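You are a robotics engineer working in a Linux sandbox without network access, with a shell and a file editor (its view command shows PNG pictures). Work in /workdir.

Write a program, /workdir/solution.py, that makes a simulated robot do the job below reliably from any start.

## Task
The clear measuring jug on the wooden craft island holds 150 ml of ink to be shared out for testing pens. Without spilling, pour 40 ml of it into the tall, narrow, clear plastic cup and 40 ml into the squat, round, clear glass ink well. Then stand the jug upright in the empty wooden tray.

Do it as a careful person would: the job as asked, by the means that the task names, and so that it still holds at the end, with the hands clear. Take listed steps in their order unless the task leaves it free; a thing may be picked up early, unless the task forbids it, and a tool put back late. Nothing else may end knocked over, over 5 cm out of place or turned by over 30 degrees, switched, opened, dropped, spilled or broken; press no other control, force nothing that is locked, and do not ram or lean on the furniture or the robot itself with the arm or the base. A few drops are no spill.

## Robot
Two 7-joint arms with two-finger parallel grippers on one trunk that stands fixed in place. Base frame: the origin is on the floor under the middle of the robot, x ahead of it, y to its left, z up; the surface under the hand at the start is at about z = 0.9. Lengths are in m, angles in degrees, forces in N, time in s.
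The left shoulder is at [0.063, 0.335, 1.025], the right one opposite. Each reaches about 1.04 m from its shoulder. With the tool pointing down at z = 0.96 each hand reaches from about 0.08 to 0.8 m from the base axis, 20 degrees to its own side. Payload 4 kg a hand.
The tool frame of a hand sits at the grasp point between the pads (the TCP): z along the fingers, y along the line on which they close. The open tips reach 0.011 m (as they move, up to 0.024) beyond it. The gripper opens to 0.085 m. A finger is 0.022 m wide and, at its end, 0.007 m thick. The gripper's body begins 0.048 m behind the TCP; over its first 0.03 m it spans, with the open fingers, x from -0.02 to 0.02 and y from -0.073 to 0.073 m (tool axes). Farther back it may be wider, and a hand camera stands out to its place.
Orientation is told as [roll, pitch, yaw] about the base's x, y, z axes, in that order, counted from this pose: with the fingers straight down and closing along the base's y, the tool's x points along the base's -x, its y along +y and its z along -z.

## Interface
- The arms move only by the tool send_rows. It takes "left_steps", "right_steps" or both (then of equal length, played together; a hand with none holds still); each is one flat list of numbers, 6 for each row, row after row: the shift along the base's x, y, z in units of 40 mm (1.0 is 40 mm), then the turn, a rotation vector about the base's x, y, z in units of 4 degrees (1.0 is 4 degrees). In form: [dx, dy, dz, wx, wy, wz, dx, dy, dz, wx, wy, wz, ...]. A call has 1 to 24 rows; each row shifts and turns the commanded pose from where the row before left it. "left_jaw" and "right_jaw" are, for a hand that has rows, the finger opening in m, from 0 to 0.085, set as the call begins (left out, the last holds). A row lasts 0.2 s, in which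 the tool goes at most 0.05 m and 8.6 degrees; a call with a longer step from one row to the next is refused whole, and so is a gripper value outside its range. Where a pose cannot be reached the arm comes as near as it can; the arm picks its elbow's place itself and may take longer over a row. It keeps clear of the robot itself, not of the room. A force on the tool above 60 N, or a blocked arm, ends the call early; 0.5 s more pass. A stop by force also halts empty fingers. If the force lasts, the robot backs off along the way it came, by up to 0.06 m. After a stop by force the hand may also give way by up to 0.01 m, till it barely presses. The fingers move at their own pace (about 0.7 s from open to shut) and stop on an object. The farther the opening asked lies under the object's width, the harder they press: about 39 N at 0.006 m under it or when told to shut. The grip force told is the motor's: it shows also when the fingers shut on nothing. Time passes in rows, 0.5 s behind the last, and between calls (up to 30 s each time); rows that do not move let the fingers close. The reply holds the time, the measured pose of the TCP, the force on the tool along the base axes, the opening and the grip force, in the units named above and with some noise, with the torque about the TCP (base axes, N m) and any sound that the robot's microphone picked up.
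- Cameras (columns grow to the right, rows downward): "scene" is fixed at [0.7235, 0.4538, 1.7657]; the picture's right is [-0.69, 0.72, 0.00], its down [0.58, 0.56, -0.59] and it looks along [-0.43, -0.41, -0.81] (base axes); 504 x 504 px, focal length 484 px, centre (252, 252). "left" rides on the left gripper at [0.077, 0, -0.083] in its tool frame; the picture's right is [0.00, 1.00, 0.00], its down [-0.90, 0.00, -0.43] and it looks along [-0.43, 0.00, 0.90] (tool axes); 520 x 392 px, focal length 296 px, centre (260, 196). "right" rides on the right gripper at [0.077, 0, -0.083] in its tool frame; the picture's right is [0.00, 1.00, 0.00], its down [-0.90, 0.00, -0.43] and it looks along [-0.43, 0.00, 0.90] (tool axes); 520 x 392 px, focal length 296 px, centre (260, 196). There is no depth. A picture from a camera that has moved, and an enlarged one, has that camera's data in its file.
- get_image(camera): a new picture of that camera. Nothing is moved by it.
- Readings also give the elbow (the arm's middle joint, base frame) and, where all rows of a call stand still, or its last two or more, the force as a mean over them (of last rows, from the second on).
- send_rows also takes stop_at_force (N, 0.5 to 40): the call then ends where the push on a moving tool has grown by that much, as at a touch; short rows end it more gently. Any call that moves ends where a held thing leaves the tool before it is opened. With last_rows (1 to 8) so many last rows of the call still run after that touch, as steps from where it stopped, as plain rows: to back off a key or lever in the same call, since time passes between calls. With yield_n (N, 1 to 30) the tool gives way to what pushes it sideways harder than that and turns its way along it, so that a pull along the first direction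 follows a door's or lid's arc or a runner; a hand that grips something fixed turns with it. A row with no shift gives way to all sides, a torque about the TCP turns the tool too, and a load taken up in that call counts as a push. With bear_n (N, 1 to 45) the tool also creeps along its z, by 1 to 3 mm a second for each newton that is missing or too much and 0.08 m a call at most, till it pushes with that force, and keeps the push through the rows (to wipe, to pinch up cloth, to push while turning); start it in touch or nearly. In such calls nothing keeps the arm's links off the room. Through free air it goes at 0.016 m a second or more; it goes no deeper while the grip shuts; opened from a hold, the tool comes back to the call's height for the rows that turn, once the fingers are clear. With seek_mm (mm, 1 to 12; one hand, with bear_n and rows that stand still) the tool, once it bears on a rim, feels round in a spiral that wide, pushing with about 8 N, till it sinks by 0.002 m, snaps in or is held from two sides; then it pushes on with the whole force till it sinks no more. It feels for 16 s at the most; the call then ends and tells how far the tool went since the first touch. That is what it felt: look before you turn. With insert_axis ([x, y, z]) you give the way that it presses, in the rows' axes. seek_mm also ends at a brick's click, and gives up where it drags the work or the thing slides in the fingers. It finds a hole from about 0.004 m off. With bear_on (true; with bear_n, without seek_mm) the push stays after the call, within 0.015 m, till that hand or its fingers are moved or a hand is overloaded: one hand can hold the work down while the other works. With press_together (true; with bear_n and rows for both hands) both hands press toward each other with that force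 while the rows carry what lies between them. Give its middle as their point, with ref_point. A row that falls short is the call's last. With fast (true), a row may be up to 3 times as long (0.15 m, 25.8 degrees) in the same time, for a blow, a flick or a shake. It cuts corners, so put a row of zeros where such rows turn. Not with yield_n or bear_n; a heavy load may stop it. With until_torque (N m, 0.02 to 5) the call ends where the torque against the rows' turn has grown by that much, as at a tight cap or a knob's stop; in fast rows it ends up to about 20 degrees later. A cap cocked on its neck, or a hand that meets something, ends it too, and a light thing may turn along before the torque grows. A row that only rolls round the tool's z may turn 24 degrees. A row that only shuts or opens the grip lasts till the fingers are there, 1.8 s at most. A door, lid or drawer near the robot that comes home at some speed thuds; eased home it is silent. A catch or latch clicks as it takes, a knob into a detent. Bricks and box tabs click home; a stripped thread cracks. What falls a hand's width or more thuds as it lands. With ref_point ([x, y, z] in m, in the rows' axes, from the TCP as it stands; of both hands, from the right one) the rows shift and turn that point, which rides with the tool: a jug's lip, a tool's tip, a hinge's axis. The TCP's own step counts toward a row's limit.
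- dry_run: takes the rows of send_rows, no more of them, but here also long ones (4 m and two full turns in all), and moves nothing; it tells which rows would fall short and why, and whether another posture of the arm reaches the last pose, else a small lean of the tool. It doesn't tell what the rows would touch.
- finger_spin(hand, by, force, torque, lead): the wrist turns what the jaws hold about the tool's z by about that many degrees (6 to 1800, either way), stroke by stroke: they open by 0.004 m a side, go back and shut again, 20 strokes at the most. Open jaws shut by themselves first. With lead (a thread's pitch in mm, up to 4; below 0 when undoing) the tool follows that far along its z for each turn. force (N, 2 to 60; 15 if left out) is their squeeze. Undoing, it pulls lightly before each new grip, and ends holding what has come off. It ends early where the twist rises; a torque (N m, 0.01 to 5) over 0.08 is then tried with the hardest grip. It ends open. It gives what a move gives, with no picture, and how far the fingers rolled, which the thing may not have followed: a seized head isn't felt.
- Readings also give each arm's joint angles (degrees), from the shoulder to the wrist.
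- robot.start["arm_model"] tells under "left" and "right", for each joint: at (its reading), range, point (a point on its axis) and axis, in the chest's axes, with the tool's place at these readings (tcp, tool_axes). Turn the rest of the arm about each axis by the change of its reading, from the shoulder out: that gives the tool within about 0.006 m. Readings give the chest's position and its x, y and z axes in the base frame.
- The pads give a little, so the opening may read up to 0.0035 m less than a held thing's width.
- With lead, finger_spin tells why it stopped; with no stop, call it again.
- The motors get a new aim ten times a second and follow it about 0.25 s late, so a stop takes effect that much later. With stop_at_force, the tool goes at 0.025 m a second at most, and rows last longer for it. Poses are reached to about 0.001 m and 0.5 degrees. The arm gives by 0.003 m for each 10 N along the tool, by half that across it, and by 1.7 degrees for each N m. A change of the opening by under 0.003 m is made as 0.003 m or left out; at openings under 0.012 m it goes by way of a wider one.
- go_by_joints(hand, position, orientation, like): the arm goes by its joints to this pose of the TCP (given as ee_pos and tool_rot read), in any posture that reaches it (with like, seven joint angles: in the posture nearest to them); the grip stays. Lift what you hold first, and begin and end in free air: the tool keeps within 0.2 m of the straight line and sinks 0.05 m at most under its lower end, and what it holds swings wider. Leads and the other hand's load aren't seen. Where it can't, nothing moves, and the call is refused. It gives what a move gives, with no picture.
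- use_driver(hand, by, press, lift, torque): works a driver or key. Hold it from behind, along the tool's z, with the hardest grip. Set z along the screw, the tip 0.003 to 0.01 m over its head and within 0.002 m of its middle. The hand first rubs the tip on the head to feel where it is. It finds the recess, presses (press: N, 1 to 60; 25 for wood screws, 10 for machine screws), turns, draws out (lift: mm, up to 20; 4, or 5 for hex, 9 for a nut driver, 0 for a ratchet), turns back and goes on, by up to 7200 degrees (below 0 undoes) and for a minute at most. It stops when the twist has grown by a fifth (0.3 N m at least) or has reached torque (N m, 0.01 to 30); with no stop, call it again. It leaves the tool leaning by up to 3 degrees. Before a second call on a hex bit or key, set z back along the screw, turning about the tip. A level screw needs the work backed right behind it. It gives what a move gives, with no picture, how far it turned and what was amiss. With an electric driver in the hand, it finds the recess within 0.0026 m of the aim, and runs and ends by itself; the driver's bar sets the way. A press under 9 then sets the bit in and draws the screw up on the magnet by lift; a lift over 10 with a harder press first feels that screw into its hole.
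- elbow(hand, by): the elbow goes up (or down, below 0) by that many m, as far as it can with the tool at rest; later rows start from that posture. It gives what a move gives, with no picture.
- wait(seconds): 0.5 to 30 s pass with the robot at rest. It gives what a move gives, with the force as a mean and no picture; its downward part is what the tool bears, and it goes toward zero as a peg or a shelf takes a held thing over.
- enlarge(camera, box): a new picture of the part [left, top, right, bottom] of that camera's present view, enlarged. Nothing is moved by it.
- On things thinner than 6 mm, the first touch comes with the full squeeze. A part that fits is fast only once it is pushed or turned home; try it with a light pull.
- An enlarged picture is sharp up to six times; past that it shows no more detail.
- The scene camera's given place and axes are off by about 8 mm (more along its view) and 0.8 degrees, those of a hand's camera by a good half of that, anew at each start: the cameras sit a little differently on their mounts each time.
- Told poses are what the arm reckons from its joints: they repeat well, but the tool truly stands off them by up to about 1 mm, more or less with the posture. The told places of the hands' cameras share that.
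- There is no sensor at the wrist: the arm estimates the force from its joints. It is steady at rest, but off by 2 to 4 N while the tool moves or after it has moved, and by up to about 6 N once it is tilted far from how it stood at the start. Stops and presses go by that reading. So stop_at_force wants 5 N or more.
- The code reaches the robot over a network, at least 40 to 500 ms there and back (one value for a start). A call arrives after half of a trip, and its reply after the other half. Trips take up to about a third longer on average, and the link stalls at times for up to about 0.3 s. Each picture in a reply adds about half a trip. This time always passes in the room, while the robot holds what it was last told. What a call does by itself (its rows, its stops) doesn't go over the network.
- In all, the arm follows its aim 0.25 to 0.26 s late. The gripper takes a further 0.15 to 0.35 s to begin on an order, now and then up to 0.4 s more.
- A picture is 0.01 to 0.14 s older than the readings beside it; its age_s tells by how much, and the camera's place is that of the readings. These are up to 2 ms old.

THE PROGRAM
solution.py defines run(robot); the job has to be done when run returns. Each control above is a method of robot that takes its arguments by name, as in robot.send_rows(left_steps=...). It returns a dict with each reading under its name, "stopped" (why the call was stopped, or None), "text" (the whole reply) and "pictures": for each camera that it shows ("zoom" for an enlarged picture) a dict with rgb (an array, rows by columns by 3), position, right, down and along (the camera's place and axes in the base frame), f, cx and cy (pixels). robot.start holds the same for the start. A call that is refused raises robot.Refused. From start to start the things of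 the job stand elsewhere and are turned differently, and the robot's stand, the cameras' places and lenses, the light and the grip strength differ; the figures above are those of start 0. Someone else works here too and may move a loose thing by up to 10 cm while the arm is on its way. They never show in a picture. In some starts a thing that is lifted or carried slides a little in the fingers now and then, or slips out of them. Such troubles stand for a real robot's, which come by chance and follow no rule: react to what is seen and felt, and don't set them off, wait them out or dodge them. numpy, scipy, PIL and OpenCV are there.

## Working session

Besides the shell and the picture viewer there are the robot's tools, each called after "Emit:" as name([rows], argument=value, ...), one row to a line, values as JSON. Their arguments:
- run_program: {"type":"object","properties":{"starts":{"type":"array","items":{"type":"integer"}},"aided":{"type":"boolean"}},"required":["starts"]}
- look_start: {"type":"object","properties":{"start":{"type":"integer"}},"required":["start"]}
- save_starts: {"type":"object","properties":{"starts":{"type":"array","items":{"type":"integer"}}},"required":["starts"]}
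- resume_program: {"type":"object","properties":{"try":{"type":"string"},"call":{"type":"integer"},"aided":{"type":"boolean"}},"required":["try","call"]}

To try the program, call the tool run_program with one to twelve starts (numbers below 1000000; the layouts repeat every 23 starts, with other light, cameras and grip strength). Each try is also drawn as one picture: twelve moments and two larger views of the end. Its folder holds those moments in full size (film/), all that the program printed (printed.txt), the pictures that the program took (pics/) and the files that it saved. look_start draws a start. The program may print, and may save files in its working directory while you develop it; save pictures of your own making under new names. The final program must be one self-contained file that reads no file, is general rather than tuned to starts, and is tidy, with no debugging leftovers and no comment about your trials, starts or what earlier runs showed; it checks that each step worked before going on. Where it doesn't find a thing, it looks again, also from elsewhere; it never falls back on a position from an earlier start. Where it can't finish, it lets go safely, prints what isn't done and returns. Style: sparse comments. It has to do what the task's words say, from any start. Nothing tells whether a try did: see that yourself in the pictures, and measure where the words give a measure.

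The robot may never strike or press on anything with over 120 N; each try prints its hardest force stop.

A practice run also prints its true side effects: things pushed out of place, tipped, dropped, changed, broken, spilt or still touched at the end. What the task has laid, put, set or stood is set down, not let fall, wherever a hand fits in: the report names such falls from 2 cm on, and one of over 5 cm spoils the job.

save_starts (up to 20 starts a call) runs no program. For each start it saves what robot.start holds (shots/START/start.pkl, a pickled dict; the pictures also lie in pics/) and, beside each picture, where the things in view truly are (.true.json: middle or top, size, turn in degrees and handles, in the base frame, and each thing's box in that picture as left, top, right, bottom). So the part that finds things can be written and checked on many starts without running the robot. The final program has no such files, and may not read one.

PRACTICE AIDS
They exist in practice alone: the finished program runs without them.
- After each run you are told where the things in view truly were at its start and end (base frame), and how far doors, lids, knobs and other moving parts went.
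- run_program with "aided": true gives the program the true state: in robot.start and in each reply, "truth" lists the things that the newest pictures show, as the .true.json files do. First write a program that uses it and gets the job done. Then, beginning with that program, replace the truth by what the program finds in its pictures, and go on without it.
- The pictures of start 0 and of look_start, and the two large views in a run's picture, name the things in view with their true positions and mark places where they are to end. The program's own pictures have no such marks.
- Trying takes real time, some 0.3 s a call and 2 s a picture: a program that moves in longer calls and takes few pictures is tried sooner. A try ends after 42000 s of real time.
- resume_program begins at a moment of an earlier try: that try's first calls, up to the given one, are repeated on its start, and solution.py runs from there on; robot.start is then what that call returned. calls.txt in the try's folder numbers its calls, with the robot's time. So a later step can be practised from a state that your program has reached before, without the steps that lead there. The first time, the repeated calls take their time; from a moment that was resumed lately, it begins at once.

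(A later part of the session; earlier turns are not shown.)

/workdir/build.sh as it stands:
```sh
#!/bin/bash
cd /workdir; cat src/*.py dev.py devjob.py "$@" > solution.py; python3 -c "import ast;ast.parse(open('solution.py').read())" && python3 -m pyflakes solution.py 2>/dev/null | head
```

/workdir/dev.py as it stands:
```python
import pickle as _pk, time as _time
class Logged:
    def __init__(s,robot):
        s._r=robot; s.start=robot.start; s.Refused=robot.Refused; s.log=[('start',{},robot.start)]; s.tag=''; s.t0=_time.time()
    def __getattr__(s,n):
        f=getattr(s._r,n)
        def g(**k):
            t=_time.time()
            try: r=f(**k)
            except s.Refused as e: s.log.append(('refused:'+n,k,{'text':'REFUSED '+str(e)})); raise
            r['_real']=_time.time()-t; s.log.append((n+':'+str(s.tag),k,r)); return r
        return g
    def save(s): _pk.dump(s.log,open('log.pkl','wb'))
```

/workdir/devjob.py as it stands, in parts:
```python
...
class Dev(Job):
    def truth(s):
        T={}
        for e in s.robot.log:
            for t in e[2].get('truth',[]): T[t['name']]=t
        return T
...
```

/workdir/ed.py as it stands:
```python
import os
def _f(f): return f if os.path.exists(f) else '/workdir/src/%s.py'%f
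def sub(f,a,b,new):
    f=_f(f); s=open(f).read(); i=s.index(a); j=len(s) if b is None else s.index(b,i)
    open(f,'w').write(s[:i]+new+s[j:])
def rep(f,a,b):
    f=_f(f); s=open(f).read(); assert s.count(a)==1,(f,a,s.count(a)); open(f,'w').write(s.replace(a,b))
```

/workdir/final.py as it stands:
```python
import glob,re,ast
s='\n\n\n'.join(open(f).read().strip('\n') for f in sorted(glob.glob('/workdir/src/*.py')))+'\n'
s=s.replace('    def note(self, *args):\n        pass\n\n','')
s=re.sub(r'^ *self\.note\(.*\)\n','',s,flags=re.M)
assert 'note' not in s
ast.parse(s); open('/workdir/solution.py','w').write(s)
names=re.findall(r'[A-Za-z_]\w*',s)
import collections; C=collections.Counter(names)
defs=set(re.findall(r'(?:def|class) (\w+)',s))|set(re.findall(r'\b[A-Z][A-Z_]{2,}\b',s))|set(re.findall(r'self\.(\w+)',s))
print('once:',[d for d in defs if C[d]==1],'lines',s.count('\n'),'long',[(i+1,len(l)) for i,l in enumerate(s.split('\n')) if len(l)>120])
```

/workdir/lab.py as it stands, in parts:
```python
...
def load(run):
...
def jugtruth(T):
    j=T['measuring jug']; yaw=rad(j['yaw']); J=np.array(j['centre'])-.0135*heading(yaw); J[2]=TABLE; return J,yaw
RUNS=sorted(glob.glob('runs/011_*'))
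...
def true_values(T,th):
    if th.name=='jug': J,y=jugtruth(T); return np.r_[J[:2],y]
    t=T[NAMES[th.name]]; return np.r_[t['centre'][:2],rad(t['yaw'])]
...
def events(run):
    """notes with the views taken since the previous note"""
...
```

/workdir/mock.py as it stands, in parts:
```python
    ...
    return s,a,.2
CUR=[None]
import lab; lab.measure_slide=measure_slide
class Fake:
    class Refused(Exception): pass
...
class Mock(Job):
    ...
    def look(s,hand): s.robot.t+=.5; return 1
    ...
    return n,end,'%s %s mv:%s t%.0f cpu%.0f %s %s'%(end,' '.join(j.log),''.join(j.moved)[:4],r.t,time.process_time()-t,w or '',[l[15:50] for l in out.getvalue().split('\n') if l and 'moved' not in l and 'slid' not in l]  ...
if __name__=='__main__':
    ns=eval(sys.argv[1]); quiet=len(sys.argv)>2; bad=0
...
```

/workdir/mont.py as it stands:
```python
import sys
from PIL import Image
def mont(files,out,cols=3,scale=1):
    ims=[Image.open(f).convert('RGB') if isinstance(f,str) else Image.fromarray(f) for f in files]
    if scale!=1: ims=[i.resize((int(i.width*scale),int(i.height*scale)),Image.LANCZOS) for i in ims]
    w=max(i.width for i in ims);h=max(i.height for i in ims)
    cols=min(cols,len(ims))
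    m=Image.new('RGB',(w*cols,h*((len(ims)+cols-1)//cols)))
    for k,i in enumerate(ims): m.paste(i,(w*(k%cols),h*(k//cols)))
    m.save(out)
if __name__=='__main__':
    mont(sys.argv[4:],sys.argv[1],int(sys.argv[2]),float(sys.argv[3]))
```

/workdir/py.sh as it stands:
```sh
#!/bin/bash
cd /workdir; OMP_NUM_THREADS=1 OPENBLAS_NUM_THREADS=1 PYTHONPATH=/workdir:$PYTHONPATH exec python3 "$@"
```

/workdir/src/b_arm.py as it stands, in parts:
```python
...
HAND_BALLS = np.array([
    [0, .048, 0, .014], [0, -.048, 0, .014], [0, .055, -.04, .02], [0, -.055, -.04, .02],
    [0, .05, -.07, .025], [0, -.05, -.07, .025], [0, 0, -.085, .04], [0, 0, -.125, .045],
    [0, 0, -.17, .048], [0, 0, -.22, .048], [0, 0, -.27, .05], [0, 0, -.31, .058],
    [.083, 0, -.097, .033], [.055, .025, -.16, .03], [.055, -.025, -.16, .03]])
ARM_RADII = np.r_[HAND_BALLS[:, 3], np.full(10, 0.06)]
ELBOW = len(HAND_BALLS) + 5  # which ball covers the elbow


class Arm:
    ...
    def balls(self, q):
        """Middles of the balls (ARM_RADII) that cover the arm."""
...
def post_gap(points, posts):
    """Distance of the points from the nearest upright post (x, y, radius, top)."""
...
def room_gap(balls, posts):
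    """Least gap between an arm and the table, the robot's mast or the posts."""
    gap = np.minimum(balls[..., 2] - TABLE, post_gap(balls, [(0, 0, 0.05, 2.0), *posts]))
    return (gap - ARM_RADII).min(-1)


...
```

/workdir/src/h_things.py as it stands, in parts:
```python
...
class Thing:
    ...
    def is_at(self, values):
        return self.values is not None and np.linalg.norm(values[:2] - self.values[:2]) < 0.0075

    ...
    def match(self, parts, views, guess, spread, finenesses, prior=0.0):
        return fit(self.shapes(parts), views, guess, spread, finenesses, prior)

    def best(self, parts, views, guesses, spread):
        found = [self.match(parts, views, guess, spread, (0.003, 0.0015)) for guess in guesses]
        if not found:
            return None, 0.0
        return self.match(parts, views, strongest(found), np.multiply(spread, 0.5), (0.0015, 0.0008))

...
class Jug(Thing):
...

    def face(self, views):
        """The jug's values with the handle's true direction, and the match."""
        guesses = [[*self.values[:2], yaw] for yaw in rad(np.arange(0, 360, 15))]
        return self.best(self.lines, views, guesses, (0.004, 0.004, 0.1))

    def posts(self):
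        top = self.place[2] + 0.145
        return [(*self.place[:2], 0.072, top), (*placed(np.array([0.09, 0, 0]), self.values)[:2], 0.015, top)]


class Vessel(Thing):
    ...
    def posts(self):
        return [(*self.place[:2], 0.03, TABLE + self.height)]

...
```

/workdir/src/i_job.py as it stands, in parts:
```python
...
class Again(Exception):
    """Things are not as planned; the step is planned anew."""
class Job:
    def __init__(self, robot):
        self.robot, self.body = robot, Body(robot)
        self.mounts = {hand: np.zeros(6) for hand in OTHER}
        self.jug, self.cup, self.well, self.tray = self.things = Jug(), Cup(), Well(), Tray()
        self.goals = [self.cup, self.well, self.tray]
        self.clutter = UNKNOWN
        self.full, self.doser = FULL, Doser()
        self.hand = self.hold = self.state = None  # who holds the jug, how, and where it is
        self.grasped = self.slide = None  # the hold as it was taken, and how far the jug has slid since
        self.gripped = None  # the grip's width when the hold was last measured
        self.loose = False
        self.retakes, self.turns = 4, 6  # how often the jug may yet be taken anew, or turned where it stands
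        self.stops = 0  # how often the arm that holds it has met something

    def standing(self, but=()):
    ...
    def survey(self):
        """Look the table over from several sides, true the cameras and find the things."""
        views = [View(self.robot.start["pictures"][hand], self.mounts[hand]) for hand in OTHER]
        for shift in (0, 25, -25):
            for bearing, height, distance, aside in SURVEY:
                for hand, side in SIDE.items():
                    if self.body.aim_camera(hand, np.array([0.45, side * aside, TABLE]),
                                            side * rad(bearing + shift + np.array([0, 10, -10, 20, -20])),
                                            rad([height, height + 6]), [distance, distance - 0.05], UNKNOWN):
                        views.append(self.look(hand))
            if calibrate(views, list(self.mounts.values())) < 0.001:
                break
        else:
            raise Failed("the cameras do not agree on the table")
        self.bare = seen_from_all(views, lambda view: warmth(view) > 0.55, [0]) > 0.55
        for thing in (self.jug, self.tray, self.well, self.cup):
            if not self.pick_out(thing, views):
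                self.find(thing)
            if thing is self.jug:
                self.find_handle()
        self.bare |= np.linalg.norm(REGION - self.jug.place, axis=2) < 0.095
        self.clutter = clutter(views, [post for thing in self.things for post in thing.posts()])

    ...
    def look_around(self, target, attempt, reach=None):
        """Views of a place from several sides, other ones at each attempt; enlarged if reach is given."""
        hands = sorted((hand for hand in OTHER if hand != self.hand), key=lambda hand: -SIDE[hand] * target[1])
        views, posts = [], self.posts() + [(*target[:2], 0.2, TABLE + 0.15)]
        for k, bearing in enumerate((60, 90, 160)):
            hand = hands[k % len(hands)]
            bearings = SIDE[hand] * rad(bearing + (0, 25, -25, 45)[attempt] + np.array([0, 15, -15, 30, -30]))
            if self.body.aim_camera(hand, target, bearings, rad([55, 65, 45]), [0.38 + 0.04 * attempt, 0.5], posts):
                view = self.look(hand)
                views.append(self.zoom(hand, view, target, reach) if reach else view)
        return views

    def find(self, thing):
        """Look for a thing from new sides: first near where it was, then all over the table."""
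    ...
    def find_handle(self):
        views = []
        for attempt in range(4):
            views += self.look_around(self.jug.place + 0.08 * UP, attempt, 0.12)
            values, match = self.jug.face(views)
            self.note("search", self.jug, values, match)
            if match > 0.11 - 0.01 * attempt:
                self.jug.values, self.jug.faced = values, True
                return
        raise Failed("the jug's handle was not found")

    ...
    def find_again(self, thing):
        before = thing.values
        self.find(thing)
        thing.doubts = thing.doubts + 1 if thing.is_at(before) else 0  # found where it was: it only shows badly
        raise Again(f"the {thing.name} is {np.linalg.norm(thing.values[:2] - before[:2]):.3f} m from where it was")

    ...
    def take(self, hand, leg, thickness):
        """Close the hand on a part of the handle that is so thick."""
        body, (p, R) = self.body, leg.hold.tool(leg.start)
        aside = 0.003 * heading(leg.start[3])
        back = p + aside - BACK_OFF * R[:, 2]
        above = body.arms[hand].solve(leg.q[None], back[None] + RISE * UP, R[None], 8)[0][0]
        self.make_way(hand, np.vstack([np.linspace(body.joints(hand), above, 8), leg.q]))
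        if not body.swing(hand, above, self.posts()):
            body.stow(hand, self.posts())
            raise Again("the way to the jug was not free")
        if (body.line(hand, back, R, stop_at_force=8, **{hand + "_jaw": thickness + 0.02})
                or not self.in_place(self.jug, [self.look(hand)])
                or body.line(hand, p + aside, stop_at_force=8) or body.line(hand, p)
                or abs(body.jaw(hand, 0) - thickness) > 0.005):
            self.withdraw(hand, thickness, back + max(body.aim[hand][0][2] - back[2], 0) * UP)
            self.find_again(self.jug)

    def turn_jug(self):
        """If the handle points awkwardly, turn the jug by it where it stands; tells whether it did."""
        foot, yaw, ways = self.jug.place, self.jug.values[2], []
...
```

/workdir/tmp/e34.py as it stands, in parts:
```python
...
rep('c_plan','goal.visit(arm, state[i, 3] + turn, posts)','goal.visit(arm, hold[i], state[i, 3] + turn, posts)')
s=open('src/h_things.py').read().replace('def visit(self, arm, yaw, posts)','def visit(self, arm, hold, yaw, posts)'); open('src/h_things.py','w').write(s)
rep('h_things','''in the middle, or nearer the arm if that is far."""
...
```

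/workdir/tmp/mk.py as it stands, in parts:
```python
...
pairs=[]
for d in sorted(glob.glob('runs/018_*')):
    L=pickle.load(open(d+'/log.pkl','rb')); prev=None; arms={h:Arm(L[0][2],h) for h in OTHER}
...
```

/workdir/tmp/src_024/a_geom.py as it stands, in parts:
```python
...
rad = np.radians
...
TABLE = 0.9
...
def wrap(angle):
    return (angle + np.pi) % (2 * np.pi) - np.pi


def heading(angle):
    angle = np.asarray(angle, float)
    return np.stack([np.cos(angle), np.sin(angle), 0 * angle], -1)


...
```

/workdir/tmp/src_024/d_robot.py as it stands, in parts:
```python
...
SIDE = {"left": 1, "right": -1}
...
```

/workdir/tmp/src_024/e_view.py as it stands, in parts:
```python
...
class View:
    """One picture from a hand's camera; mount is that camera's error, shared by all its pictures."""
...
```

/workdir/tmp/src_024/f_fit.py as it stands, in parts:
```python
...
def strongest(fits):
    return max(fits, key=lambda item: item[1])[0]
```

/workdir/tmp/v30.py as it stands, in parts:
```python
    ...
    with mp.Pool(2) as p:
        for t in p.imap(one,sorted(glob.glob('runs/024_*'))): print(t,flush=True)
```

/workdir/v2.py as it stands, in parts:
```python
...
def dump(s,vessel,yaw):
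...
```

View /workdir/tmp/rack.png

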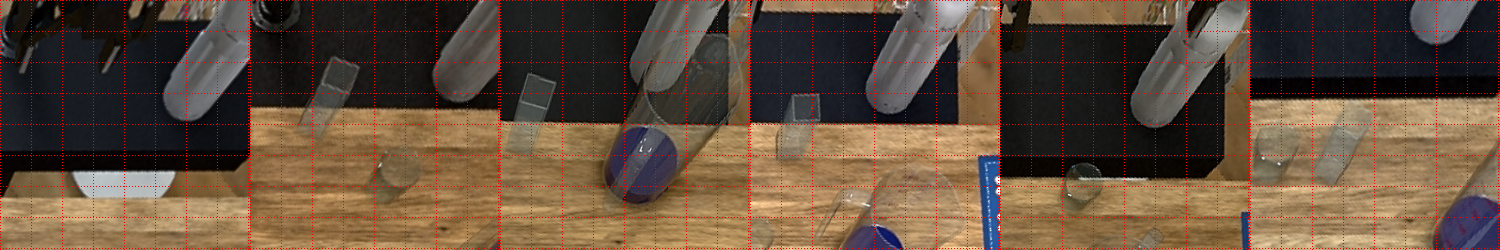

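```bash
cd /workdir && cat > tmp/e35.py <<'EOF'
from ed import *
rep('b_arm','''ELBOW = len(HAND_BALLS) + 5  # which ball covers the elbow
''','''ELBOW = len(HAND_BALLS) + 5  # which ball covers the elbow
KEEP_OUT = [(0, 0, 0.05, 2.0), (-0.34, 0.6, 0.25, 2.0), (-0.34, -0.6, 0.25, 2.0)]  # the mast; behind the shoulders
''')
rep('b_arm','''the table, the robot's mast or the posts."""
    gap = np.minimum(balls[..., 2] - TABLE, post_gap(balls, [(0, 0, 0.05, 2.0), *posts]))''','''the table, the places to keep out of or the posts."""
    gap = np.minimum(balls[..., 2] - TABLE, post_gap(balls, KEEP_OUT + posts))''')
EOF
./py.sh tmp/e35.py; cat > tmp/f7.py <<'EOF'
from lab import *
import multiprocessing as mp
def cases():
    C=[]
    for run in sorted(glob.glob('runs/026_*')+glob.glob('runs/018_*')+glob.glob('runs/024_*')):
        E=events(run); n=0; last=None; pool=[]
        for e in E:
            if e.kind=='search' and e.name=='jug' and e.views and all(v.zoom for v in e.views[1::2]) and any(v.zoom for v in e.views) and n<4:
                n+=1; vs=[v for v in e.views if v.zoom]
                for v in vs: v.mount=e.mounts[v.hand].copy()
                tv=true_values(e.truth,Jug()) if 'measuring jug' in e.truth else e.x
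                base=.008 if e.truth.get('measuring jug',{}).get('centre',[0,0,0])[2]>.977 else 0
                C.append((run[5:].replace('start',''),[dict(rgb=v.rgb,f=v.f,cx=v.centre[0]+.5,cy=v.centre[1]+.5,position=v.told_eye,right=v.told_axes[:,0],down=v.told_axes[:,1],along=v.told_axes[:,2],mount=v.mount) for v in vs],e.values['jug'],tv,e.amount,base))
    return C
if not os.path.exists('tmp/face_cases.pkl'): pickle.dump(cases(),open('tmp/face_cases.pkl','wb'))
C=pickle.load(open('tmp/face_cases.pkl','rb'))
def one(c):
    name,ps,v0,tv,amount,base=c; V=[View(p,p['mount']) for p in ps]; j=Jug(); j.values=v0; j.amount=amount; j.base=base; out=[]
    G=[[*v0[:2],y] for y in rad(np.arange(0,360,15))]
    def A(): return j.best(j.lines,V,G,(.004,.004,.1))
    def B(): return j.best(j.lines,V,G,(.0015,.0015,.1))
    def Cc():
        f=[j.match(j.lines,V,g,(.003,.003,.1),(.003,.0015),.004) for g in G]
        return j.match(j.lines,V,strongest(f),(.0015,.0015,.05),(.0015,.0008))
    for f in (A,B,Cc):
        x,m=f(); out.append([np.linalg.norm(x[:2]-tv[:2])*1e3,abs(np.degrees(wrap(x[2]-tv[2]))),m,np.linalg.norm(x[:2]-v0[:2])*1e3])
    return name,len(V),np.linalg.norm(v0[:2]-tv[:2])*1e3,np.array(out)
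if __name__=='__main__':
    print(len(C))
    with mp.Pool(2) as p: R=p.map(one,C)
    for n,k,d,o in R:
        if o[:,0].max()>3.5 or o[:,1].max()>3 or o[:,2].min()<.14: print(n,k,'%.1f'%d,' | '.join('%.1fmm %.0f° m%.2f'%tuple(x[:3]) for x in o))
    O=np.array([r[3] for r in R]); print(np.median(O,0)); print(np.percentile(O,90,0)); print(np.percentile([r[2] for r in R],[50,90,100]))
EOF
timeout 570 ./py.sh tmp/f7.py
```

```text
65
018_261 3 1.7 3.4mm 1° m0.13 | 3.4mm 1° m0.14 | 3.3mm 1° m0.13
018_289 3 3.2 5.1mm 2° m0.13 | 4.9mm 2° m0.13 | 5.0mm 2° m0.13
018_289 3 1.7 5.1mm 2° m0.13 | 5.1mm 2° m0.13 | 5.2mm 2° m0.13
018_301 3 3.6 7.2mm 4° m0.13 | 1.2mm 0° m0.20 | 1.2mm 0° m0.20
024_1039 3 1.3 0.0mm 25° m0.18 | 0.0mm 25° m0.18 | 0.1mm 25° m0.18
024_1043 3 2.3 0.0mm 90° m0.14 | 0.1mm 90° m0.14 | 0.1mm 90° m0.14
024_1054 3 2.4 0.0mm 25° m0.20 | 0.0mm 25° m0.20 | 0.1mm 25° m0.20
026_2007 1 1.4 12.8mm 10° m0.16 | 1.2mm 0° m0.25 | 1.2mm 0° m0.25
026_2007 1 1.3 13.0mm 10° m0.17 | 1.3mm 0° m0.25 | 1.2mm 0° m0.25
026_2007 1 1.1 13.0mm 10° m0.17 | 13.1mm 10° m0.17 | 0.8mm 0° m0.24
026_2008 3 1.6 1.1mm 0° m0.14 | 1.2mm 1° m0.13 | 1.2mm 0° m0.14
026_2009 3 0.6 1.2mm 0° m0.13 | 1.2mm 0° m0.13 | 1.2mm 0° m0.13
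[[1.207 0.434 0.178 1.692]
 [1.207 0.372 0.183 1.559]
 [1.227 0.346 0.183 1.589]]
[[3.151 3.115 0.21  3.633]
 [2.691 1.663 0.216 3.449]
 [2.605 1.405 0.217 3.356]]
[2.011 3.755 4.895]
```

```bash
cd /workdir && cat > tmp/e36.py <<'EOF'
from ed import *
rep('h_things','''    def best(self, parts, views, guesses, spread):
        found = [self.match(parts, views, guess, spread, (0.003, 0.0015)) for guess in guesses]''','''    def best(self, parts, views, guesses, spread, prior=0.0):
        found = [self.match(parts, views, guess, spread, (0.003, 0.0015), prior) for guess in guesses]''')
rep('h_things','guesses, (0.004, 0.004, 0.1))','guesses, (0.003, 0.003, 0.1), 0.004)')
rep('i_job','''            if match > 0.11 - 0.01 * attempt:
                self.jug.values, self.jug.faced = values, True
                return
''','''            if match > 0.11 - 0.01 * attempt and self.jug.is_at(values):
                self.jug.values, self.jug.faced = values, True
                return
            before = self.jug.values
            self.find(self.jug)
            if not self.jug.is_at(before):
                views = []
''')
rep('i_job','''            bearings = SIDE[hand] * rad(bearing + (0, 25, -25, 45)[attempt] + np.array([0, 15, -15, 30, -30]))
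''','''            bearings = SIDE[hand] * rad(bearing + shift + np.array([0, 15, -15, 30, -30]))
''')
rep('i_job','''        for k, bearing in enumerate((60, 90, 160)):
''','''        shift = (0, 25, -25, 45)[(attempt + self.misses) % 4]
        for k, bearing in enumerate((60, 90, 160)):
''')
rep('i_job','''        self.find(thing)
        thing.doubts =''','''        self.find(thing)
        self.misses += 1
        thing.doubts =''')
rep('i_job','''        self.stops = 0  # how often the arm that holds it has met something
''','''        self.stops = self.misses = 0  # how often its arm has been stopped, and a thing was not seen in its place
''')
EOF
./py.sh tmp/e36.py; cat > tmp/f8.py <<'EOF'
from lab import *
import multiprocessing as mp
from PIL import Image
def one(run):
    out=[]; rng=np.random.default_rng(0); ims=[]
    for e in [e for e in events(run) if e.kind=='above'][:5]:
        v=e.views[-1]; v.mount=e.mounts[v.hand].copy(); v.shut=False; j=Jug(); j.amount=e.amount; tv=true_values(e.truth,j); v0=e.values['jug']
        def chk(x,parts): y,m=j.match(parts,[v],x,[.002,.002,.03],(.002,.001),.003); return m
        ok=np.linalg.norm(v0[:2]-tv[:2])<.005; x=v0 if ok else tv; s=''
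        for parts in (j.lines,j.outline):
            s+=' %.2f/%.2f'%(chk(x,parts),max(chk(x+np.r_[rng.uniform(.02,.1)*heading(rng.uniform(0,6.3))[:2],0],parts) for _ in range(6)))
        out.append(('T' if Rotation.from_euler('xyz',e.st[v.hand+'_tool_rot'],degrees=True).as_matrix()[2,2]>.9 else 'H')+s+('' if ok else ' (off)')); ims.append(v.rgb[::2,::2])
    return run[-4:]+' '+' | '.join(out),ims[:1]
if __name__=='__main__':
    with mp.Pool(2) as p: R=p.map(one,sorted(glob.glob('runs/026_*')))
    for t,_ in R: print(t)
    I=[i for _,x in R for i in x]; Image.fromarray(np.vstack([np.hstack(I[:6]),np.hstack(I[6:12])])).save('tmp/above.png')
EOF
./py.sh tmp/f8.py
```

```text
rt12 H 0.11/0.06 0.25/0.07 | H 0.10/0.04 0.26/0.03
2001 H 0.12/0.04 0.00/0.01 (off) | H 0.10/0.03 0.22/0.02 | H 0.15/0.05 0.28/0.05
2002 H 0.16/0.07 0.00/0.00 (off) | H 0.14/0.03 0.28/0.07
2003 H 0.00/0.04 0.00/0.00 (off) | H 0.15/0.02 0.18/0.03 | H 0.14/0.07 0.24/0.02
2004 T 0.16/0.03 0.33/0.07 (off) | T 0.08/0.05 0.32/0.07 | H 0.10/0.06 0.00/0.01
2005 H 0.13/0.05 0.23/0.05 | H 0.15/0.05 0.28/0.02
2006 H 0.17/0.02 0.25/0.07
2007 H 0.16/0.04 0.18/0.05 | T 0.20/0.05 0.26/0.06 (off) | T 0.20/0.05 0.47/0.05 (off) | T 0.19/0.10 0.46/0.03 (off) | T 0.19/0.02 0.47/0.03 (off)
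2008 H 0.15/0.05 0.18/0.02 | H 0.15/0.05 0.17/0.04
2009 T 0.04/0.03 0.28/0.06 | H 0.12/0.01 0.21/0.06
2010 H 0.14/0.04 0.27/0.06
t304 H 0.15/0.03 0.21/0.06
```

View /workdir/tmp/above.png

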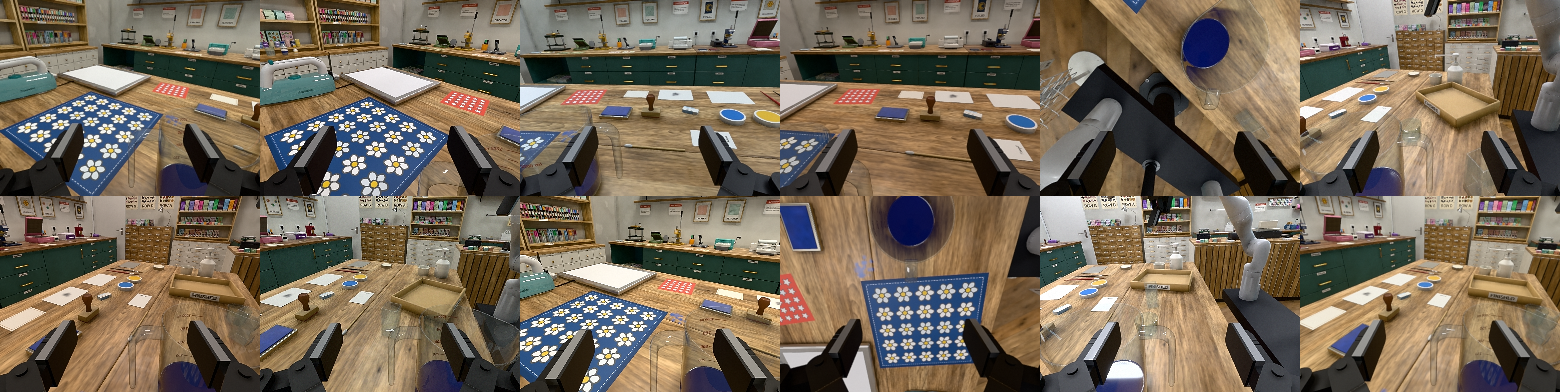

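```bash
cd /workdir && cat > tmp/e37.py <<'EOF'
from ed import *
rep('i_job','''            raise Again("the way to the jug was not free")
''','''            raise Again("the way to the jug was not free")
        if not self.jug.doubts and not self.jug.glimpsed(self.look(hand)):
            self.find_again(self.jug)
''')
rep('i_job','''            self.find_again(self.jug)

    def turn_jug''','''            self.find_again(self.jug)
        self.jug.doubts = 0

    def turn_jug''')
rep('h_things','''    def face(self, views):
''','''    def glimpsed(self, view):
        """Whether its ink shows where it should, if only at the edge of the view."""
        return self.match(self.outline, [view], self.values, [0.002, 0.002, 0.03], (0.002, 0.001), 0.003)[1] > 0.11

    def face(self, views):
''')
rep('mock.py','''CUR=[None]
''','''CUR=[None]
Jug.glimpsed=lambda s,v:True
''')
EOF
./py.sh tmp/e37.py; timeout 575 ./py.sh mock.py "range(46)" 2>&1 | awk '{printf "%s ", $1; for(i=2;i<=NF;i++){ if($i ~ /^[0-9.-]+$/ || $i ~ /^(cpu|off|b125)/) continue; printf "%s ", $i}; print ""}' | cut -c1-150
```

```text
0 ok cupR0:2 cup3 b70 well2 tray1 noside mv: t190 
1 ok cupL24:3 cup3 well2 tray1 mv: t164 
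2 ok turnL90 cupL0:3 cup3 well2 tray1 mv: t215 
3 ok turnL-65 cupL0:3 cup3 well2 tray1 mv: t206 
4 ok turnL-25 cupL0:3 cup3 well2 tray1 mv: t197 
5 ok cupL0:3 cup3 well2 tray1 mv: t156 
6 ok cupL0:1 cup1 spot1 wellL24:2 wellL24:2 well2 b140 tray1 mv: t223 ['the way to the jug was not free.'] 
7 ok cupR0:3 cup3 b70 well2 b70 tray1 noside mv: t180 
8 ok turnL-90 cupL0:3 cup3 b90 well2 tray1 mv: t207 
9 ok cupL0:3 cup3 well2 tray1 mv: t157 
10 ok turnL65 cupL0:3 cup3 well2 tray1 mv: t201 
11 ok cupR0:3 cup3 well2 noside well1 noside spot1 wellL0:2 well2 tray1 mv: t244 ['the ink well cannot be watched ther', 'the ink well cannot be watch
12 ok cupR0:3 cup3 b70 well2 tray1 mv: t158 
13 ok cupL0:3 cup3 well2 tray1 mv: t159 
14 ok cupL0:3 cup3 well2 tray1 mv: t154 
15 ok cupL0:3 cup3 well2 tray1 mv: t159 
16 ok turnL90 cupL0:3 cup3 well2 tray1 mv: t211 
17 ok cupL0:3 cup3 well2 tray1 mv: t162 
18 ok cupL0:3 cup3 well2 tray1 mv: t164 
19 ok turnL25 cupL0:3 cup3 well2 tray1 mv: t200 
20 ok turnL-90 cupL0:3 cup3 well2 tray1 mv: t204 
21 ok cupL0:3 cup3 well2 tray1 mv: t159 
22 ok turnL90 cupL0:3 cup3 b90 well2 tray1 mv: t206 
23 ok cupR0:2 cupR0:3 cup3 b70 ~3 well1 ~13 spot1 noside nohandleview wellL0:2 well2 tray1 mv:jug t264 ['the jug is m from where it wa'] 
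24 ok cupL24:3 cup3 well2 well2 b108 tray1 mv:ink t182 ['the ink well is m from where '] 
25 ok turnL90 cupL0:3 cup3 well2 tray1 tray1 mv:tray t238 ['the tray is m from where it w'] 
26 ok turnL-65 cupL0:3 cup3 well2 tray1 mv: t206 
27 ok turnL-25 cupL0:3 cup3 ~8 cup3 well2 ~-5 well2 tray1 mv:jug t215 ['the jug is m from where it wa'] 
28 ok cupL0:3 cup3 ~2 well2 tray1 tray1 mv:tray t180 ['the tray is m from where it w'] 
29 ok cupL0:1 cup1 spot1 wellL24:2 wellL24:2 well2 b140 tray1 mv: t223 ['the way to the jug was not free.'] 
30 ok cupR0:3 cupR0:3 cup3 b70 well2 b70 tray1 noside mv:jug t210 ['the jug is m from where it wa'] 
31 ok turnL-90 cupL0:3 cup3 b90 ~4 ~10 well1 tray1 tray1 ~14 mv:tray t230 ['the tray is m from where it w'] 
32 ok cupL0:3 cup3 well2 tray1 mv: t157 
33 ok turnL65 cupL0:3 cup3 well2 tray1 mv: t201 
34 ok cupR0:3 cupR0:3 cup3 well2 noside well1 noside spot1 wellL0:2 well2 tray1 mv:jug t276 ['the jug is m from where it wa', 'the ink well cannot be 
35 ok cupR0:3 cupR0:3 cup3 b70 well2 tray1 mv:jug t191 ['the jug is m from where it wa'] 
36 ok cupL0:3 cup3 well2 well2 tray1 mv:ink t175 ['the ink well is m from where '] 
37 ok cupL0:3 cupL0:3 cup3 well2 ~4 tray1 ~-5 tray1 mv:jug t197 ['the jug is m from where it wa'] 
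38 ok cupL0:3 cup3 cup3 well2 b140 tray1 mv:cup t178 ['the cup is m from where it wa'] 
39 ok turnL90 cupL0:3 cup3 ~-6 cup3 ~7 cup2 well1 tray1 mv: t240 
40 ok cupL0:3 cup3 ~-7 cup3 well2 ~-16 spot1 ~-20 wellL0:2 well2 ~0 tray1 tray1 mv:tray t265 ['the tray is m from where it w'] 
41 ok cupL0:3 cup3 ~3 well2 tray1 tray1 ~2 mv:tray t186 ['the tray is m from where it w'] 
42 ok turnL25 turnL25 cupL0:3 cup3 ~-9 cup3 ~-15 spot1 cupL0:3 cup3 well2 ~6 well2 tray1 mv:jug t330 ['the jug is m from where it wa'] 
43 ok turnL-90 cupL0:3 cup3 ~-4 well2 tray1 tray1 ~-8 mv:tray t227 ['the tray is m from where it w'] 
44 ok cupL0:3 cup3 well2 tray1 mv: t159 
45 ok turnL90 cupL0:3 cup3 b90 well2 tray1 mv: t206 
failed of 
```

```bash
cd /workdir && python3 final.py && cp solution.py tmp/final_027.py && rm -rf tmp/src_027 && cp -r src tmp/src_027 && ./build.sh; python3 -c "
for n in range(2990,3013): print(n,n%23,end='; ')"
```

```text
once: ['BORDER_REPLICATE', '__getitem__', 'TM_CCOEFF_NORMED', 'INTER_LINEAR', 'RGB'] lines 1664 long []
2990 0; 2991 1; 2992 2; 2993 3; 2994 4; 2995 5; 2996 6; 2997 7; 2998 8; 2999 9; 3000 10; 3001 11; 3002 12; 3003 13; 3004 14; 3005 15; 3006 16; 3007 17; 3008 18; 3009 19; 3010 20; 3011 21; 3012 22; 
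```

Emit:
run_program(starts=[2990,2993,2995,2996,2999,3000,3001,3005,3006,3010,3011,3012])

```text
start 2990: the program ran to its end; ended at 264 s after 123 calls; force stops 0; side effects: none; picture: runs/027_start2990/film.png
truly, at the start (base frame, m): measuring jug middle [0.447, 0.284, 0.972], turned 126.0 degrees; pen cup middle [0.523, 0.05, 0.942], turned 6.0 degrees; ink well middle [0.325, 0.09, 0.923], turned 130.0 degrees; finished work tray middle [0.369, -0.186, 0.917], turned -3.0 degrees; paste dispenser middle [0.396, -0.4, 0.956], turned 90.0 degrees; swatch card middle [0.65, -0.01, 0.901], turned 0.0 degrees; ink swab middle [0.6, 0.134, 0.904], turned 90.0 degrees; paste pot middle [0.496, -0.4, 0.923], turned 0.0 degrees
truly, at the end (base frame, m): measuring jug middle [0.37, -0.185, 0.98], turned 27.0 degrees; pen cup middle [0.523, 0.05, 0.942], turned 6.0 degrees; ink well middle [0.325, 0.09, 0.923], turned 130.0 degrees; finished work tray middle [0.369, -0.186, 0.917], turned -2.0 degrees; paste pump middle [0.415, -0.4, 1.044], slid to -0.0 (shut 0.0, open 0.013); paste dispenser middle [0.396, -0.4, 0.956], turned 90.0 degrees; paste pot middle [0.496, -0.4, 0.923], turned 0.0 degrees; wrapping cloth middle [0.46, 0.57, 0.9], its own corners [[0.299, 0.391, 0.9], [0.639, 0.409, 0.9], [0.621, 0.749, 0.9], [0.281, 0.731, 0.9]], 100% lying open
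truly, parts that move: paste pump slides from 0 (shut) to 13 (open) mm: -0 at the start, -0 to -0 on the way, -0 at the end
left [] 39.2 38.2
263.5

start 2993: the program ran to its end; ended at 339 s after 141 calls; force stops 0; side effects: none; picture: runs/027_start2993/film.png
truly, at the start (base frame, m): measuring jug middle [0.452, 0.29, 0.972], turned -137.0 degrees; pen cup middle [0.424, 0.073, 0.942], turned -96.0 degrees; ink well middle [0.631, -0.134, 0.923], turned -28.0 degrees; finished work tray middle [0.53, -0.34, 0.917], turned 0.0 degrees
truly, at the end (base frame, m): measuring jug middle [0.527, -0.337, 0.98], turned 44.0 degrees; pen cup middle [0.424, 0.073, 0.942], turned -96.0 degrees; ink well middle [0.631, -0.134, 0.923], turned -28.0 degrees; finished work tray middle [0.53, -0.34, 0.917], turned 0.0 degrees; paste pump middle [0.549, -0.52, 1.044], slid to -0.0 (shut 0.0, open 0.013); paste dispenser middle [0.53, -0.52, 0.956], turned 90.0 degrees
truly, parts that move: paste pump slides from 0 (shut) to 13 (open) mm: -0 at the start, -0 to -0 on the way, -0 at the end
left [] 40.7 38.8
338.6

start 2995: the program ran to its end; ended at 241 s after 113 calls; force stops 0; side effects: none; picture: runs/027_start2995/film.png
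truly, at the start (base frame, m): measuring jug middle [0.571, 0.282, 0.972], turned 24.0 degrees; pen cup middle [0.453, 0.078, 0.942], turned 53.0 degrees; ink well middle [0.45, -0.01, 0.923], turned 59.0 degrees; finished work tray middle [0.544, -0.215, 0.917], turned -175.0 degrees; paste pump middle [0.549, -0.437, 1.044], slid to -0.0 (shut 0.0, open 0.013); wrapping cloth middle [0.56, 0.57, 0.9], its own corners [[0.399, 0.391, 0.9], [0.739, 0.409, 0.9], [0.721, 0.749, 0.9], [0.381, 0.731, 0.9]], 100% lying open; paste dispenser middle [0.53, -0.437, 0.956], turned 90.0 degrees
truly, at the end (base frame, m): measuring jug middle [0.544, -0.213, 0.98], turned 5.0 degrees; pen cup middle [0.453, 0.078, 0.942], turned 53.0 degrees; ink well middle [0.45, -0.01, 0.923], turned 59.0 degrees; finished work tray middle [0.544, -0.215, 0.917], turned -175.0 degrees; paste pump middle [0.549, -0.437, 1.044], slid to -0.0 (shut 0.0, open 0.013); paste dispenser middle [0.53, -0.437, 0.956], turned 90.0 degrees; wrapping cloth middle [0.56, 0.57, 0.9], its own corners [[0.399, 0.391, 0.9], [0.739, 0.409, 0.9], [0.721, 0.749, 0.9], [0.381, 0.731, 0.9]], 100% lying open; paste pot middle [0.63, -0.437, 0.923], turned 0.0 degrees
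truly, parts that move: paste pump slides from 0 (shut) to 13 (open) mm: -0 at the start, -0 to -0 on the way, -0 at the end
left [] 40.5 39.6
241.2

start 2996: the program ran to its end; ended at 410 s after 192 calls; force stops 0; side effects: none; picture: runs/027_start2996/film.png
truly, at the start (base frame, m): measuring jug middle [0.416, 0.281, 0.972], turned 17.0 degrees; pen cup middle [0.535, 0.158, 0.942], turned 176.0 degrees; ink well middle [0.427, 0.127, 0.923], turned -173.0 degrees; finished work tray middle [0.445, -0.083, 0.917], turned -109.0 degrees; paste dispenser middle [0.402, -0.4, 0.956], turned 90.0 degrees; wrapping cloth middle [0.51, 0.57, 0.9], its own corners [[0.349, 0.391, 0.9], [0.689, 0.409, 0.9], [0.671, 0.749, 0.9], [0.331, 0.731, 0.9]], 100% lying open; swatch card middle [0.7, -0.01, 0.901], turned 0.0 degrees; ink swab middle [0.65, 0.134, 0.904], turned 90.0 degrees
truly, at the end (base frame, m): measuring jug middle [0.455, -0.086, 0.98], turned 178.0 degrees; pen cup middle [0.535, 0.158, 0.942], turned 176.0 degrees; ink well middle [0.427, 0.127, 0.923], turned -173.0 degrees; finished work tray middle [0.445, -0.083, 0.917], turned -109.0 degrees; paste pump middle [0.421, -0.4, 1.044], slid to -0.0 (shut 0.0, open 0.013); paste dispenser middle [0.402, -0.4, 0.956], turned 90.0 degrees; paste pot middle [0.502, -0.4, 0.923], turned 0.0 degrees; wrapping cloth middle [0.51, 0.57, 0.9], its own corners [[0.349, 0.391, 0.9], [0.689, 0.409, 0.9], [0.671, 0.749, 0.9], [0.331, 0.731, 0.9]], 100% lying open
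truly, parts that move: paste pump slides from 0 (shut) to 13 (open) mm: -0 at the start, -0 to -0 on the way, -0 at the end
Planning anew: the cup is 0.002 m from where it was.
left [] 39.7 39.4
409.5

start 2999: the program ran to its end; ended at 347 s after 170 calls; force stops 0; side effects: none; picture: runs/027_start2999/film.png
truly, at the start (base frame, m): measuring jug middle [0.587, 0.308, 0.972], turned 179.0 degrees; pen cup middle [0.575, 0.015, 0.942], turned 102.0 degrees; ink well middle [0.572, 0.152, 0.923], turned 42.0 degrees; finished work tray middle [0.543, -0.213, 0.917], turned 168.0 degrees; paste pump middle [0.498, -0.4, 1.044], slid to -0.0 (shut 0.0, open 0.013); paste dispenser middle [0.479, -0.4, 0.956], turned 90.0 degrees; paste pot middle [0.579, -0.4, 0.923], turned 0.0 degrees
truly, at the end (base frame, m): measuring jug middle [0.544, -0.215, 0.98], turned -179.0 degrees; pen cup middle [0.575, 0.015, 0.942], turned 102.0 degrees; ink well middle [0.572, 0.152, 0.923], turned 42.0 degrees; finished work tray middle [0.543, -0.213, 0.917], turned 168.0 degrees; paste pump middle [0.498, -0.4, 1.044], slid to -0.0 (shut 0.0, open 0.013); paste dispenser middle [0.479, -0.4, 0.956], turned 90.0 degrees; paste pot middle [0.579, -0.4, 0.923], turned 0.0 degrees; wrapping cloth middle [0.56, 0.57, 0.9], its own corners [[0.399, 0.391, 0.9], [0.739, 0.409, 0.9], [0.721, 0.749, 0.9], [0.381, 0.731, 0.9]], 100% lying open
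truly, parts that move: paste pump slides from 0 (shut) to 13 (open) mm: -0 at the start, -0 to -0 on the way, -0 at the end
Planning anew: the jug has slid in the fingers.
Planning anew: the jug has slid in the fingers.
left [] 41.6 42.1
347.0

start 3000: the program ran to its end; ended at 354 s after 150 calls; force stops 0; side effects: none; picture: runs/027_start3000/film.png
truly, at the start (base frame, m): measuring jug middle [0.413, 0.205, 0.972], turned -78.0 degrees; pen cup middle [0.486, -0.152, 0.942], turned 167.0 degrees; ink well middle [0.343, -0.081, 0.923], turned 93.0 degrees; finished work tray middle [0.43, -0.305, 0.917], turned 0.0 degrees; paste pump middle [0.449, -0.485, 1.044], slid to -0.0 (shut 0.0, open 0.013); ink swab middle [0.6, 0.084, 0.904], turned 90.0 degrees; paste dispenser middle [0.43, -0.485, 0.956], turned 90.0 degrees; swatch card middle [0.65, -0.06, 0.901], turned 0.0 degrees
truly, at the end (base frame, m): measuring jug middle [0.429, -0.315, 0.98], turned 78.0 degrees; pen cup middle [0.486, -0.152, 0.942], turned 167.0 degrees; ink well middle [0.343, -0.081, 0.923], turned 93.0 degrees; finished work tray middle [0.43, -0.305, 0.917], turned 0.0 degrees; paste pump middle [0.449, -0.485, 1.044], slid to -0.0 (shut 0.0, open 0.013); paste dispenser middle [0.43, -0.485, 0.956], turned 90.0 degrees; wrapping cloth middle [0.46, 0.52, 0.9], its own corners [[0.299, 0.341, 0.9], [0.639, 0.359, 0.9], [0.621, 0.699, 0.9], [0.281, 0.681, 0.9]], 100% lying open; paste pot middle [0.53, -0.485, 0.923], turned 0.0 degrees
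truly, parts that move: paste pump slides from 0 (shut) to 13 (open) mm: -0 at the start, -0 to -0 on the way, -0 at the end
Planning anew: the cup is 0.001 m from where it was.
left [] 40.2 38.2
353.8

start 3001: the program ran to its end; ended at 550 s after 241 calls; force stops 0; side effects: none; picture: runs/027_start3001/film.png
truly, at the start (base frame, m): measuring jug middle [0.449, 0.201, 0.972], turned -150.0 degrees; pen cup middle [0.288, -0.033, 0.942], turned 144.0 degrees; ink well middle [0.453, -0.056, 0.923], turned -21.0 degrees; finished work tray middle [0.465, -0.261, 0.917], turned 7.0 degrees; paste pump middle [0.386, -0.45, 1.044], slid to -0.0 (shut 0.0, open 0.013); paste dispenser middle [0.367, -0.45, 0.956], turned 90.0 degrees; ink swab middle [0.6, 0.084, 0.904], turned 90.0 degrees; paste pot middle [0.467, -0.45, 0.923], turned 0.0 degrees; swatch card middle [0.65, -0.06, 0.901], turned 0.0 degrees
truly, at the end (base frame, m): measuring jug middle [0.468, -0.264, 0.98], turned -2.0 degrees; pen cup middle [0.288, -0.033, 0.942], turned 144.0 degrees; ink well middle [0.453, -0.056, 0.923], turned -21.0 degrees; finished work tray middle [0.465, -0.261, 0.917], turned 7.0 degrees; paste pump middle [0.386, -0.45, 1.044], slid to -0.0 (shut 0.0, open 0.013); paste dispenser middle [0.367, -0.45, 0.956], turned 90.0 degrees; paste pot middle [0.467, -0.45, 0.923], turned 0.0 degrees; wrapping cloth middle [0.46, 0.52, 0.9], its own corners [[0.299, 0.341, 0.9], [0.639, 0.359, 0.9], [0.621, 0.699, 0.9], [0.281, 0.681, 0.9]], 100% lying open
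truly, parts that move: paste pump slides from 0 (shut) to 13 (open) mm: -0 at the start, -0 to -0 on the way, -0 at the end
Planning anew: the ink well cannot be watched there.
Planning anew: the ink well cannot be watched there.
Planning anew: the jug has slid in the fingers.
Planning anew: the jug has slid in the fingers.
left [] 40.8 38.2
549.5

start 3005: the program ran to its end; ended at 250 s after 113 calls; force stops 0; side effects: none; picture: runs/027_start3005/film.png
truly, at the start (base frame, m): measuring jug middle [0.418, 0.211, 0.972], turned 11.0 degrees; pen cup middle [0.477, 0.092, 0.942], turned -108.0 degrees; ink well middle [0.596, -0.061, 0.923], turned 143.0 degrees; finished work tray middle [0.401, -0.236, 0.917], turned -100.0 degrees; paste pump middle [0.476, -0.45, 1.044], slid to -0.0 (shut 0.0, open 0.013); paste dispenser middle [0.457, -0.45, 0.956], turned 90.0 degrees; ink swab middle [0.65, 0.084, 0.904], turned 90.0 degrees
truly, at the end (base frame, m): measuring jug middle [0.401, -0.236, 0.98], turned 18.0 degrees; pen cup middle [0.477, 0.092, 0.942], turned -108.0 degrees; ink well middle [0.596, -0.061, 0.923], turned 143.0 degrees; finished work tray middle [0.401, -0.236, 0.917], turned -100.0 degrees; paste pump middle [0.476, -0.45, 1.044], slid to -0.0 (shut 0.0, open 0.013); paste dispenser middle [0.457, -0.45, 0.956], turned 90.0 degrees; paste pot middle [0.557, -0.45, 0.923], turned 0.0 degrees; wrapping cloth middle [0.51, 0.52, 0.9], its own corners [[0.349, 0.341, 0.9], [0.689, 0.359, 0.9], [0.671, 0.699, 0.9], [0.331, 0.681, 0.9]], 100% lying open
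truly, parts that move: paste pump slides from 0 (shut) to 13 (open) mm: -0 at the start, -0 to -0 on the way, -0 at the end
left [] 41.1 39.1
249.5

start 3006: the program ran to its end; ended at 361 s after 145 calls; force stops 0; side effects: none; picture: runs/027_start3006/film.png
truly, at the start (base frame, m): measuring jug middle [0.492, 0.275, 0.972], turned -97.0 degrees; pen cup middle [0.275, 0.001, 0.942], turned 70.0 degrees; ink well middle [0.368, 0.105, 0.923], turned 100.0 degrees; finished work tray middle [0.369, -0.22, 0.917], turned 0.0 degrees; paste dispenser middle [0.369, -0.4, 0.956], turned 90.0 degrees; swatch card middle [0.65, -0.01, 0.901], turned 0.0 degrees; ink swab middle [0.6, 0.134, 0.904], turned 90.0 degrees; paste pot middle [0.469, -0.4, 0.923], turned 0.0 degrees
truly, at the end (base frame, m): measuring jug middle [0.37, -0.221, 0.98], turned -17.0 degrees; pen cup middle [0.275, 0.001, 0.942], turned 70.0 degrees; ink well middle [0.368, 0.105, 0.923], turned 100.0 degrees; finished work tray middle [0.369, -0.22, 0.917], turned 0.0 degrees; paste pump middle [0.388, -0.4, 1.044], slid to -0.0 (shut 0.0, open 0.013); paste dispenser middle [0.369, -0.4, 0.956], turned 90.0 degrees; paste pot middle [0.469, -0.4, 0.923], turned 0.0 degrees; wrapping cloth middle [0.46, 0.57, 0.9], its own corners [[0.299, 0.391, 0.9], [0.639, 0.409, 0.9], [0.621, 0.749, 0.9], [0.281, 0.731, 0.9]], 100% lying open
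truly, parts that move: paste pump slides from 0 (shut) to 13 (open) mm: -0 at the start, -0 to -0 on the way, -0 at the end
left [] 39.2 38.2
360.5

start 3010: the program ran to its end; ended at 311 s after 142 calls; force stops 0; side effects: none; picture: runs/027_start3010/film.png
truly, at the start (base frame, m): measuring jug middle [0.399, 0.254, 0.972], turned 109.0 degrees; pen cup middle [0.35, 0.045, 0.942], turned -149.0 degrees; ink well middle [0.435, 0.034, 0.923], turned -28.0 degrees; finished work tray middle [0.415, -0.17, 0.917], turned 0.0 degrees; paste pump middle [0.434, -0.35, 1.044], slid to -0.0 (shut 0.0, open 0.013); paste dispenser middle [0.415, -0.35, 0.956], turned 90.0 degrees; paste pot middle [0.515, -0.35, 0.923], turned 0.0 degrees; ink swab middle [0.65, 0.184, 0.904], turned 90.0 degrees
truly, at the end (base frame, m): measuring jug middle [0.414, -0.172, 0.98], turned -1.0 degrees; pen cup middle [0.35, 0.045, 0.942], turned -149.0 degrees; ink well middle [0.435, 0.034, 0.923], turned -28.0 degrees; finished work tray middle [0.415, -0.17, 0.917], turned 0.0 degrees; paste pump middle [0.434, -0.35, 1.044], slid to -0.0 (shut 0.0, open 0.013); paste dispenser middle [0.415, -0.35, 0.956], turned 90.0 degrees; paste pot middle [0.515, -0.35, 0.923], turned 0.0 degrees; wrapping cloth middle [0.51, 0.62, 0.9], its own corners [[0.349, 0.441, 0.9], [0.689, 0.459, 0.9], [0.671, 0.799, 0.9], [0.331, 0.781, 0.9]], 100% lying open
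truly, parts that move: paste pump slides from 0 (shut) to 13 (open) mm: -0 at the start, -0 to -0 on the way, -0 at the end
Planning anew: the way to the jug was not free.
left [] 37.7 40.6
311.1

start 3011: the program ran to its end; ended at 374 s after 169 calls; force stops 0; side effects: none; picture: runs/027_start3011/film.png
truly, at the start (base frame, m): measuring jug middle [0.401, 0.13, 0.972], turned 163.0 degrees; pen cup middle [0.569, 0.058, 0.942], turned -158.0 degrees; ink well middle [0.569, -0.067, 0.923], turned 53.0 degrees; finished work tray middle [0.417, -0.285, 0.917], turned -175.0 degrees; paste pump middle [0.45, -0.45, 1.044], slid to -0.0 (shut 0.0, open 0.013); paste dispenser middle [0.431, -0.45, 0.956], turned 90.0 degrees; ink swab middle [0.65, 0.084, 0.904], turned 90.0 degrees
truly, at the end (base frame, m): measuring jug middle [0.418, -0.286, 0.98], turned 168.0 degrees; pen cup middle [0.569, 0.058, 0.942], turned -158.0 degrees; ink well middle [0.569, -0.067, 0.923], turned 53.0 degrees; finished work tray middle [0.417, -0.285, 0.917], turned -175.0 degrees; paste pump middle [0.45, -0.45, 1.044], slid to -0.0 (shut 0.0, open 0.013); paste dispenser middle [0.431, -0.45, 0.956], turned 90.0 degrees; paste pot middle [0.531, -0.45, 0.923], turned 0.0 degrees; wrapping cloth middle [0.51, 0.52, 0.9], its own corners [[0.349, 0.341, 0.9], [0.689, 0.359, 0.9], [0.671, 0.699, 0.9], [0.331, 0.681, 0.9]], 100% lying open
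truly, parts that move: paste pump slides from 0 (shut) to 13 (open) mm: -0 at the start, -0 to -0 on the way, -0 at the end
Planning anew: the jug has slid in the fingers.
Planning anew: the tray is 0.002 m from where it was.
left [] 40.4 39.5
373.9

start 3012: the program ran to its end; ended at 506 s after 223 calls; force stops 0; side effects: none; picture: runs/027_start3012/film.png
truly, at the start (base frame, m): measuring jug middle [0.472, 0.193, 0.972], turned -107.0 degrees; pen cup middle [0.292, 0.084, 0.942], turned -178.0 degrees; ink well middle [0.455, 0.017, 0.923], turned 165.0 degrees; finished work tray middle [0.418, -0.231, 0.917], turned -111.0 degrees; ink swab middle [0.6, 0.134, 0.904], turned 90.0 degrees; paste dispenser middle [0.43, -0.446, 0.956], turned 90.0 degrees; swatch card middle [0.65, -0.01, 0.901], turned 0.0 degrees
truly, at the end (base frame, m): measuring jug middle [0.408, -0.226, 0.98], turned -10.0 degrees; pen cup middle [0.292, 0.084, 0.942], turned -178.0 degrees; ink well middle [0.455, 0.017, 0.923], turned 165.0 degrees; finished work tray middle [0.418, -0.231, 0.917], turned -111.0 degrees; paste pump middle [0.449, -0.446, 1.044], slid to -0.0 (shut 0.0, open 0.013); paste dispenser middle [0.43, -0.446, 0.956], turned 90.0 degrees; paste pot middle [0.53, -0.446, 0.923], turned 0.0 degrees; wrapping cloth middle [0.46, 0.57, 0.9], its own corners [[0.299, 0.391, 0.9], [0.639, 0.409, 0.9], [0.621, 0.749, 0.9], [0.281, 0.731, 0.9]], 100% lying open
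truly, parts that move: paste pump slides from 0 (shut) to 13 (open) mm: -0 at the start, -0 to -0 on the way, -0 at the end
Planning anew: the jug is 0.002 m from where it was.
Planning anew: the jug has slid in the fingers.
left [] 38.3 39.2
506.4
```

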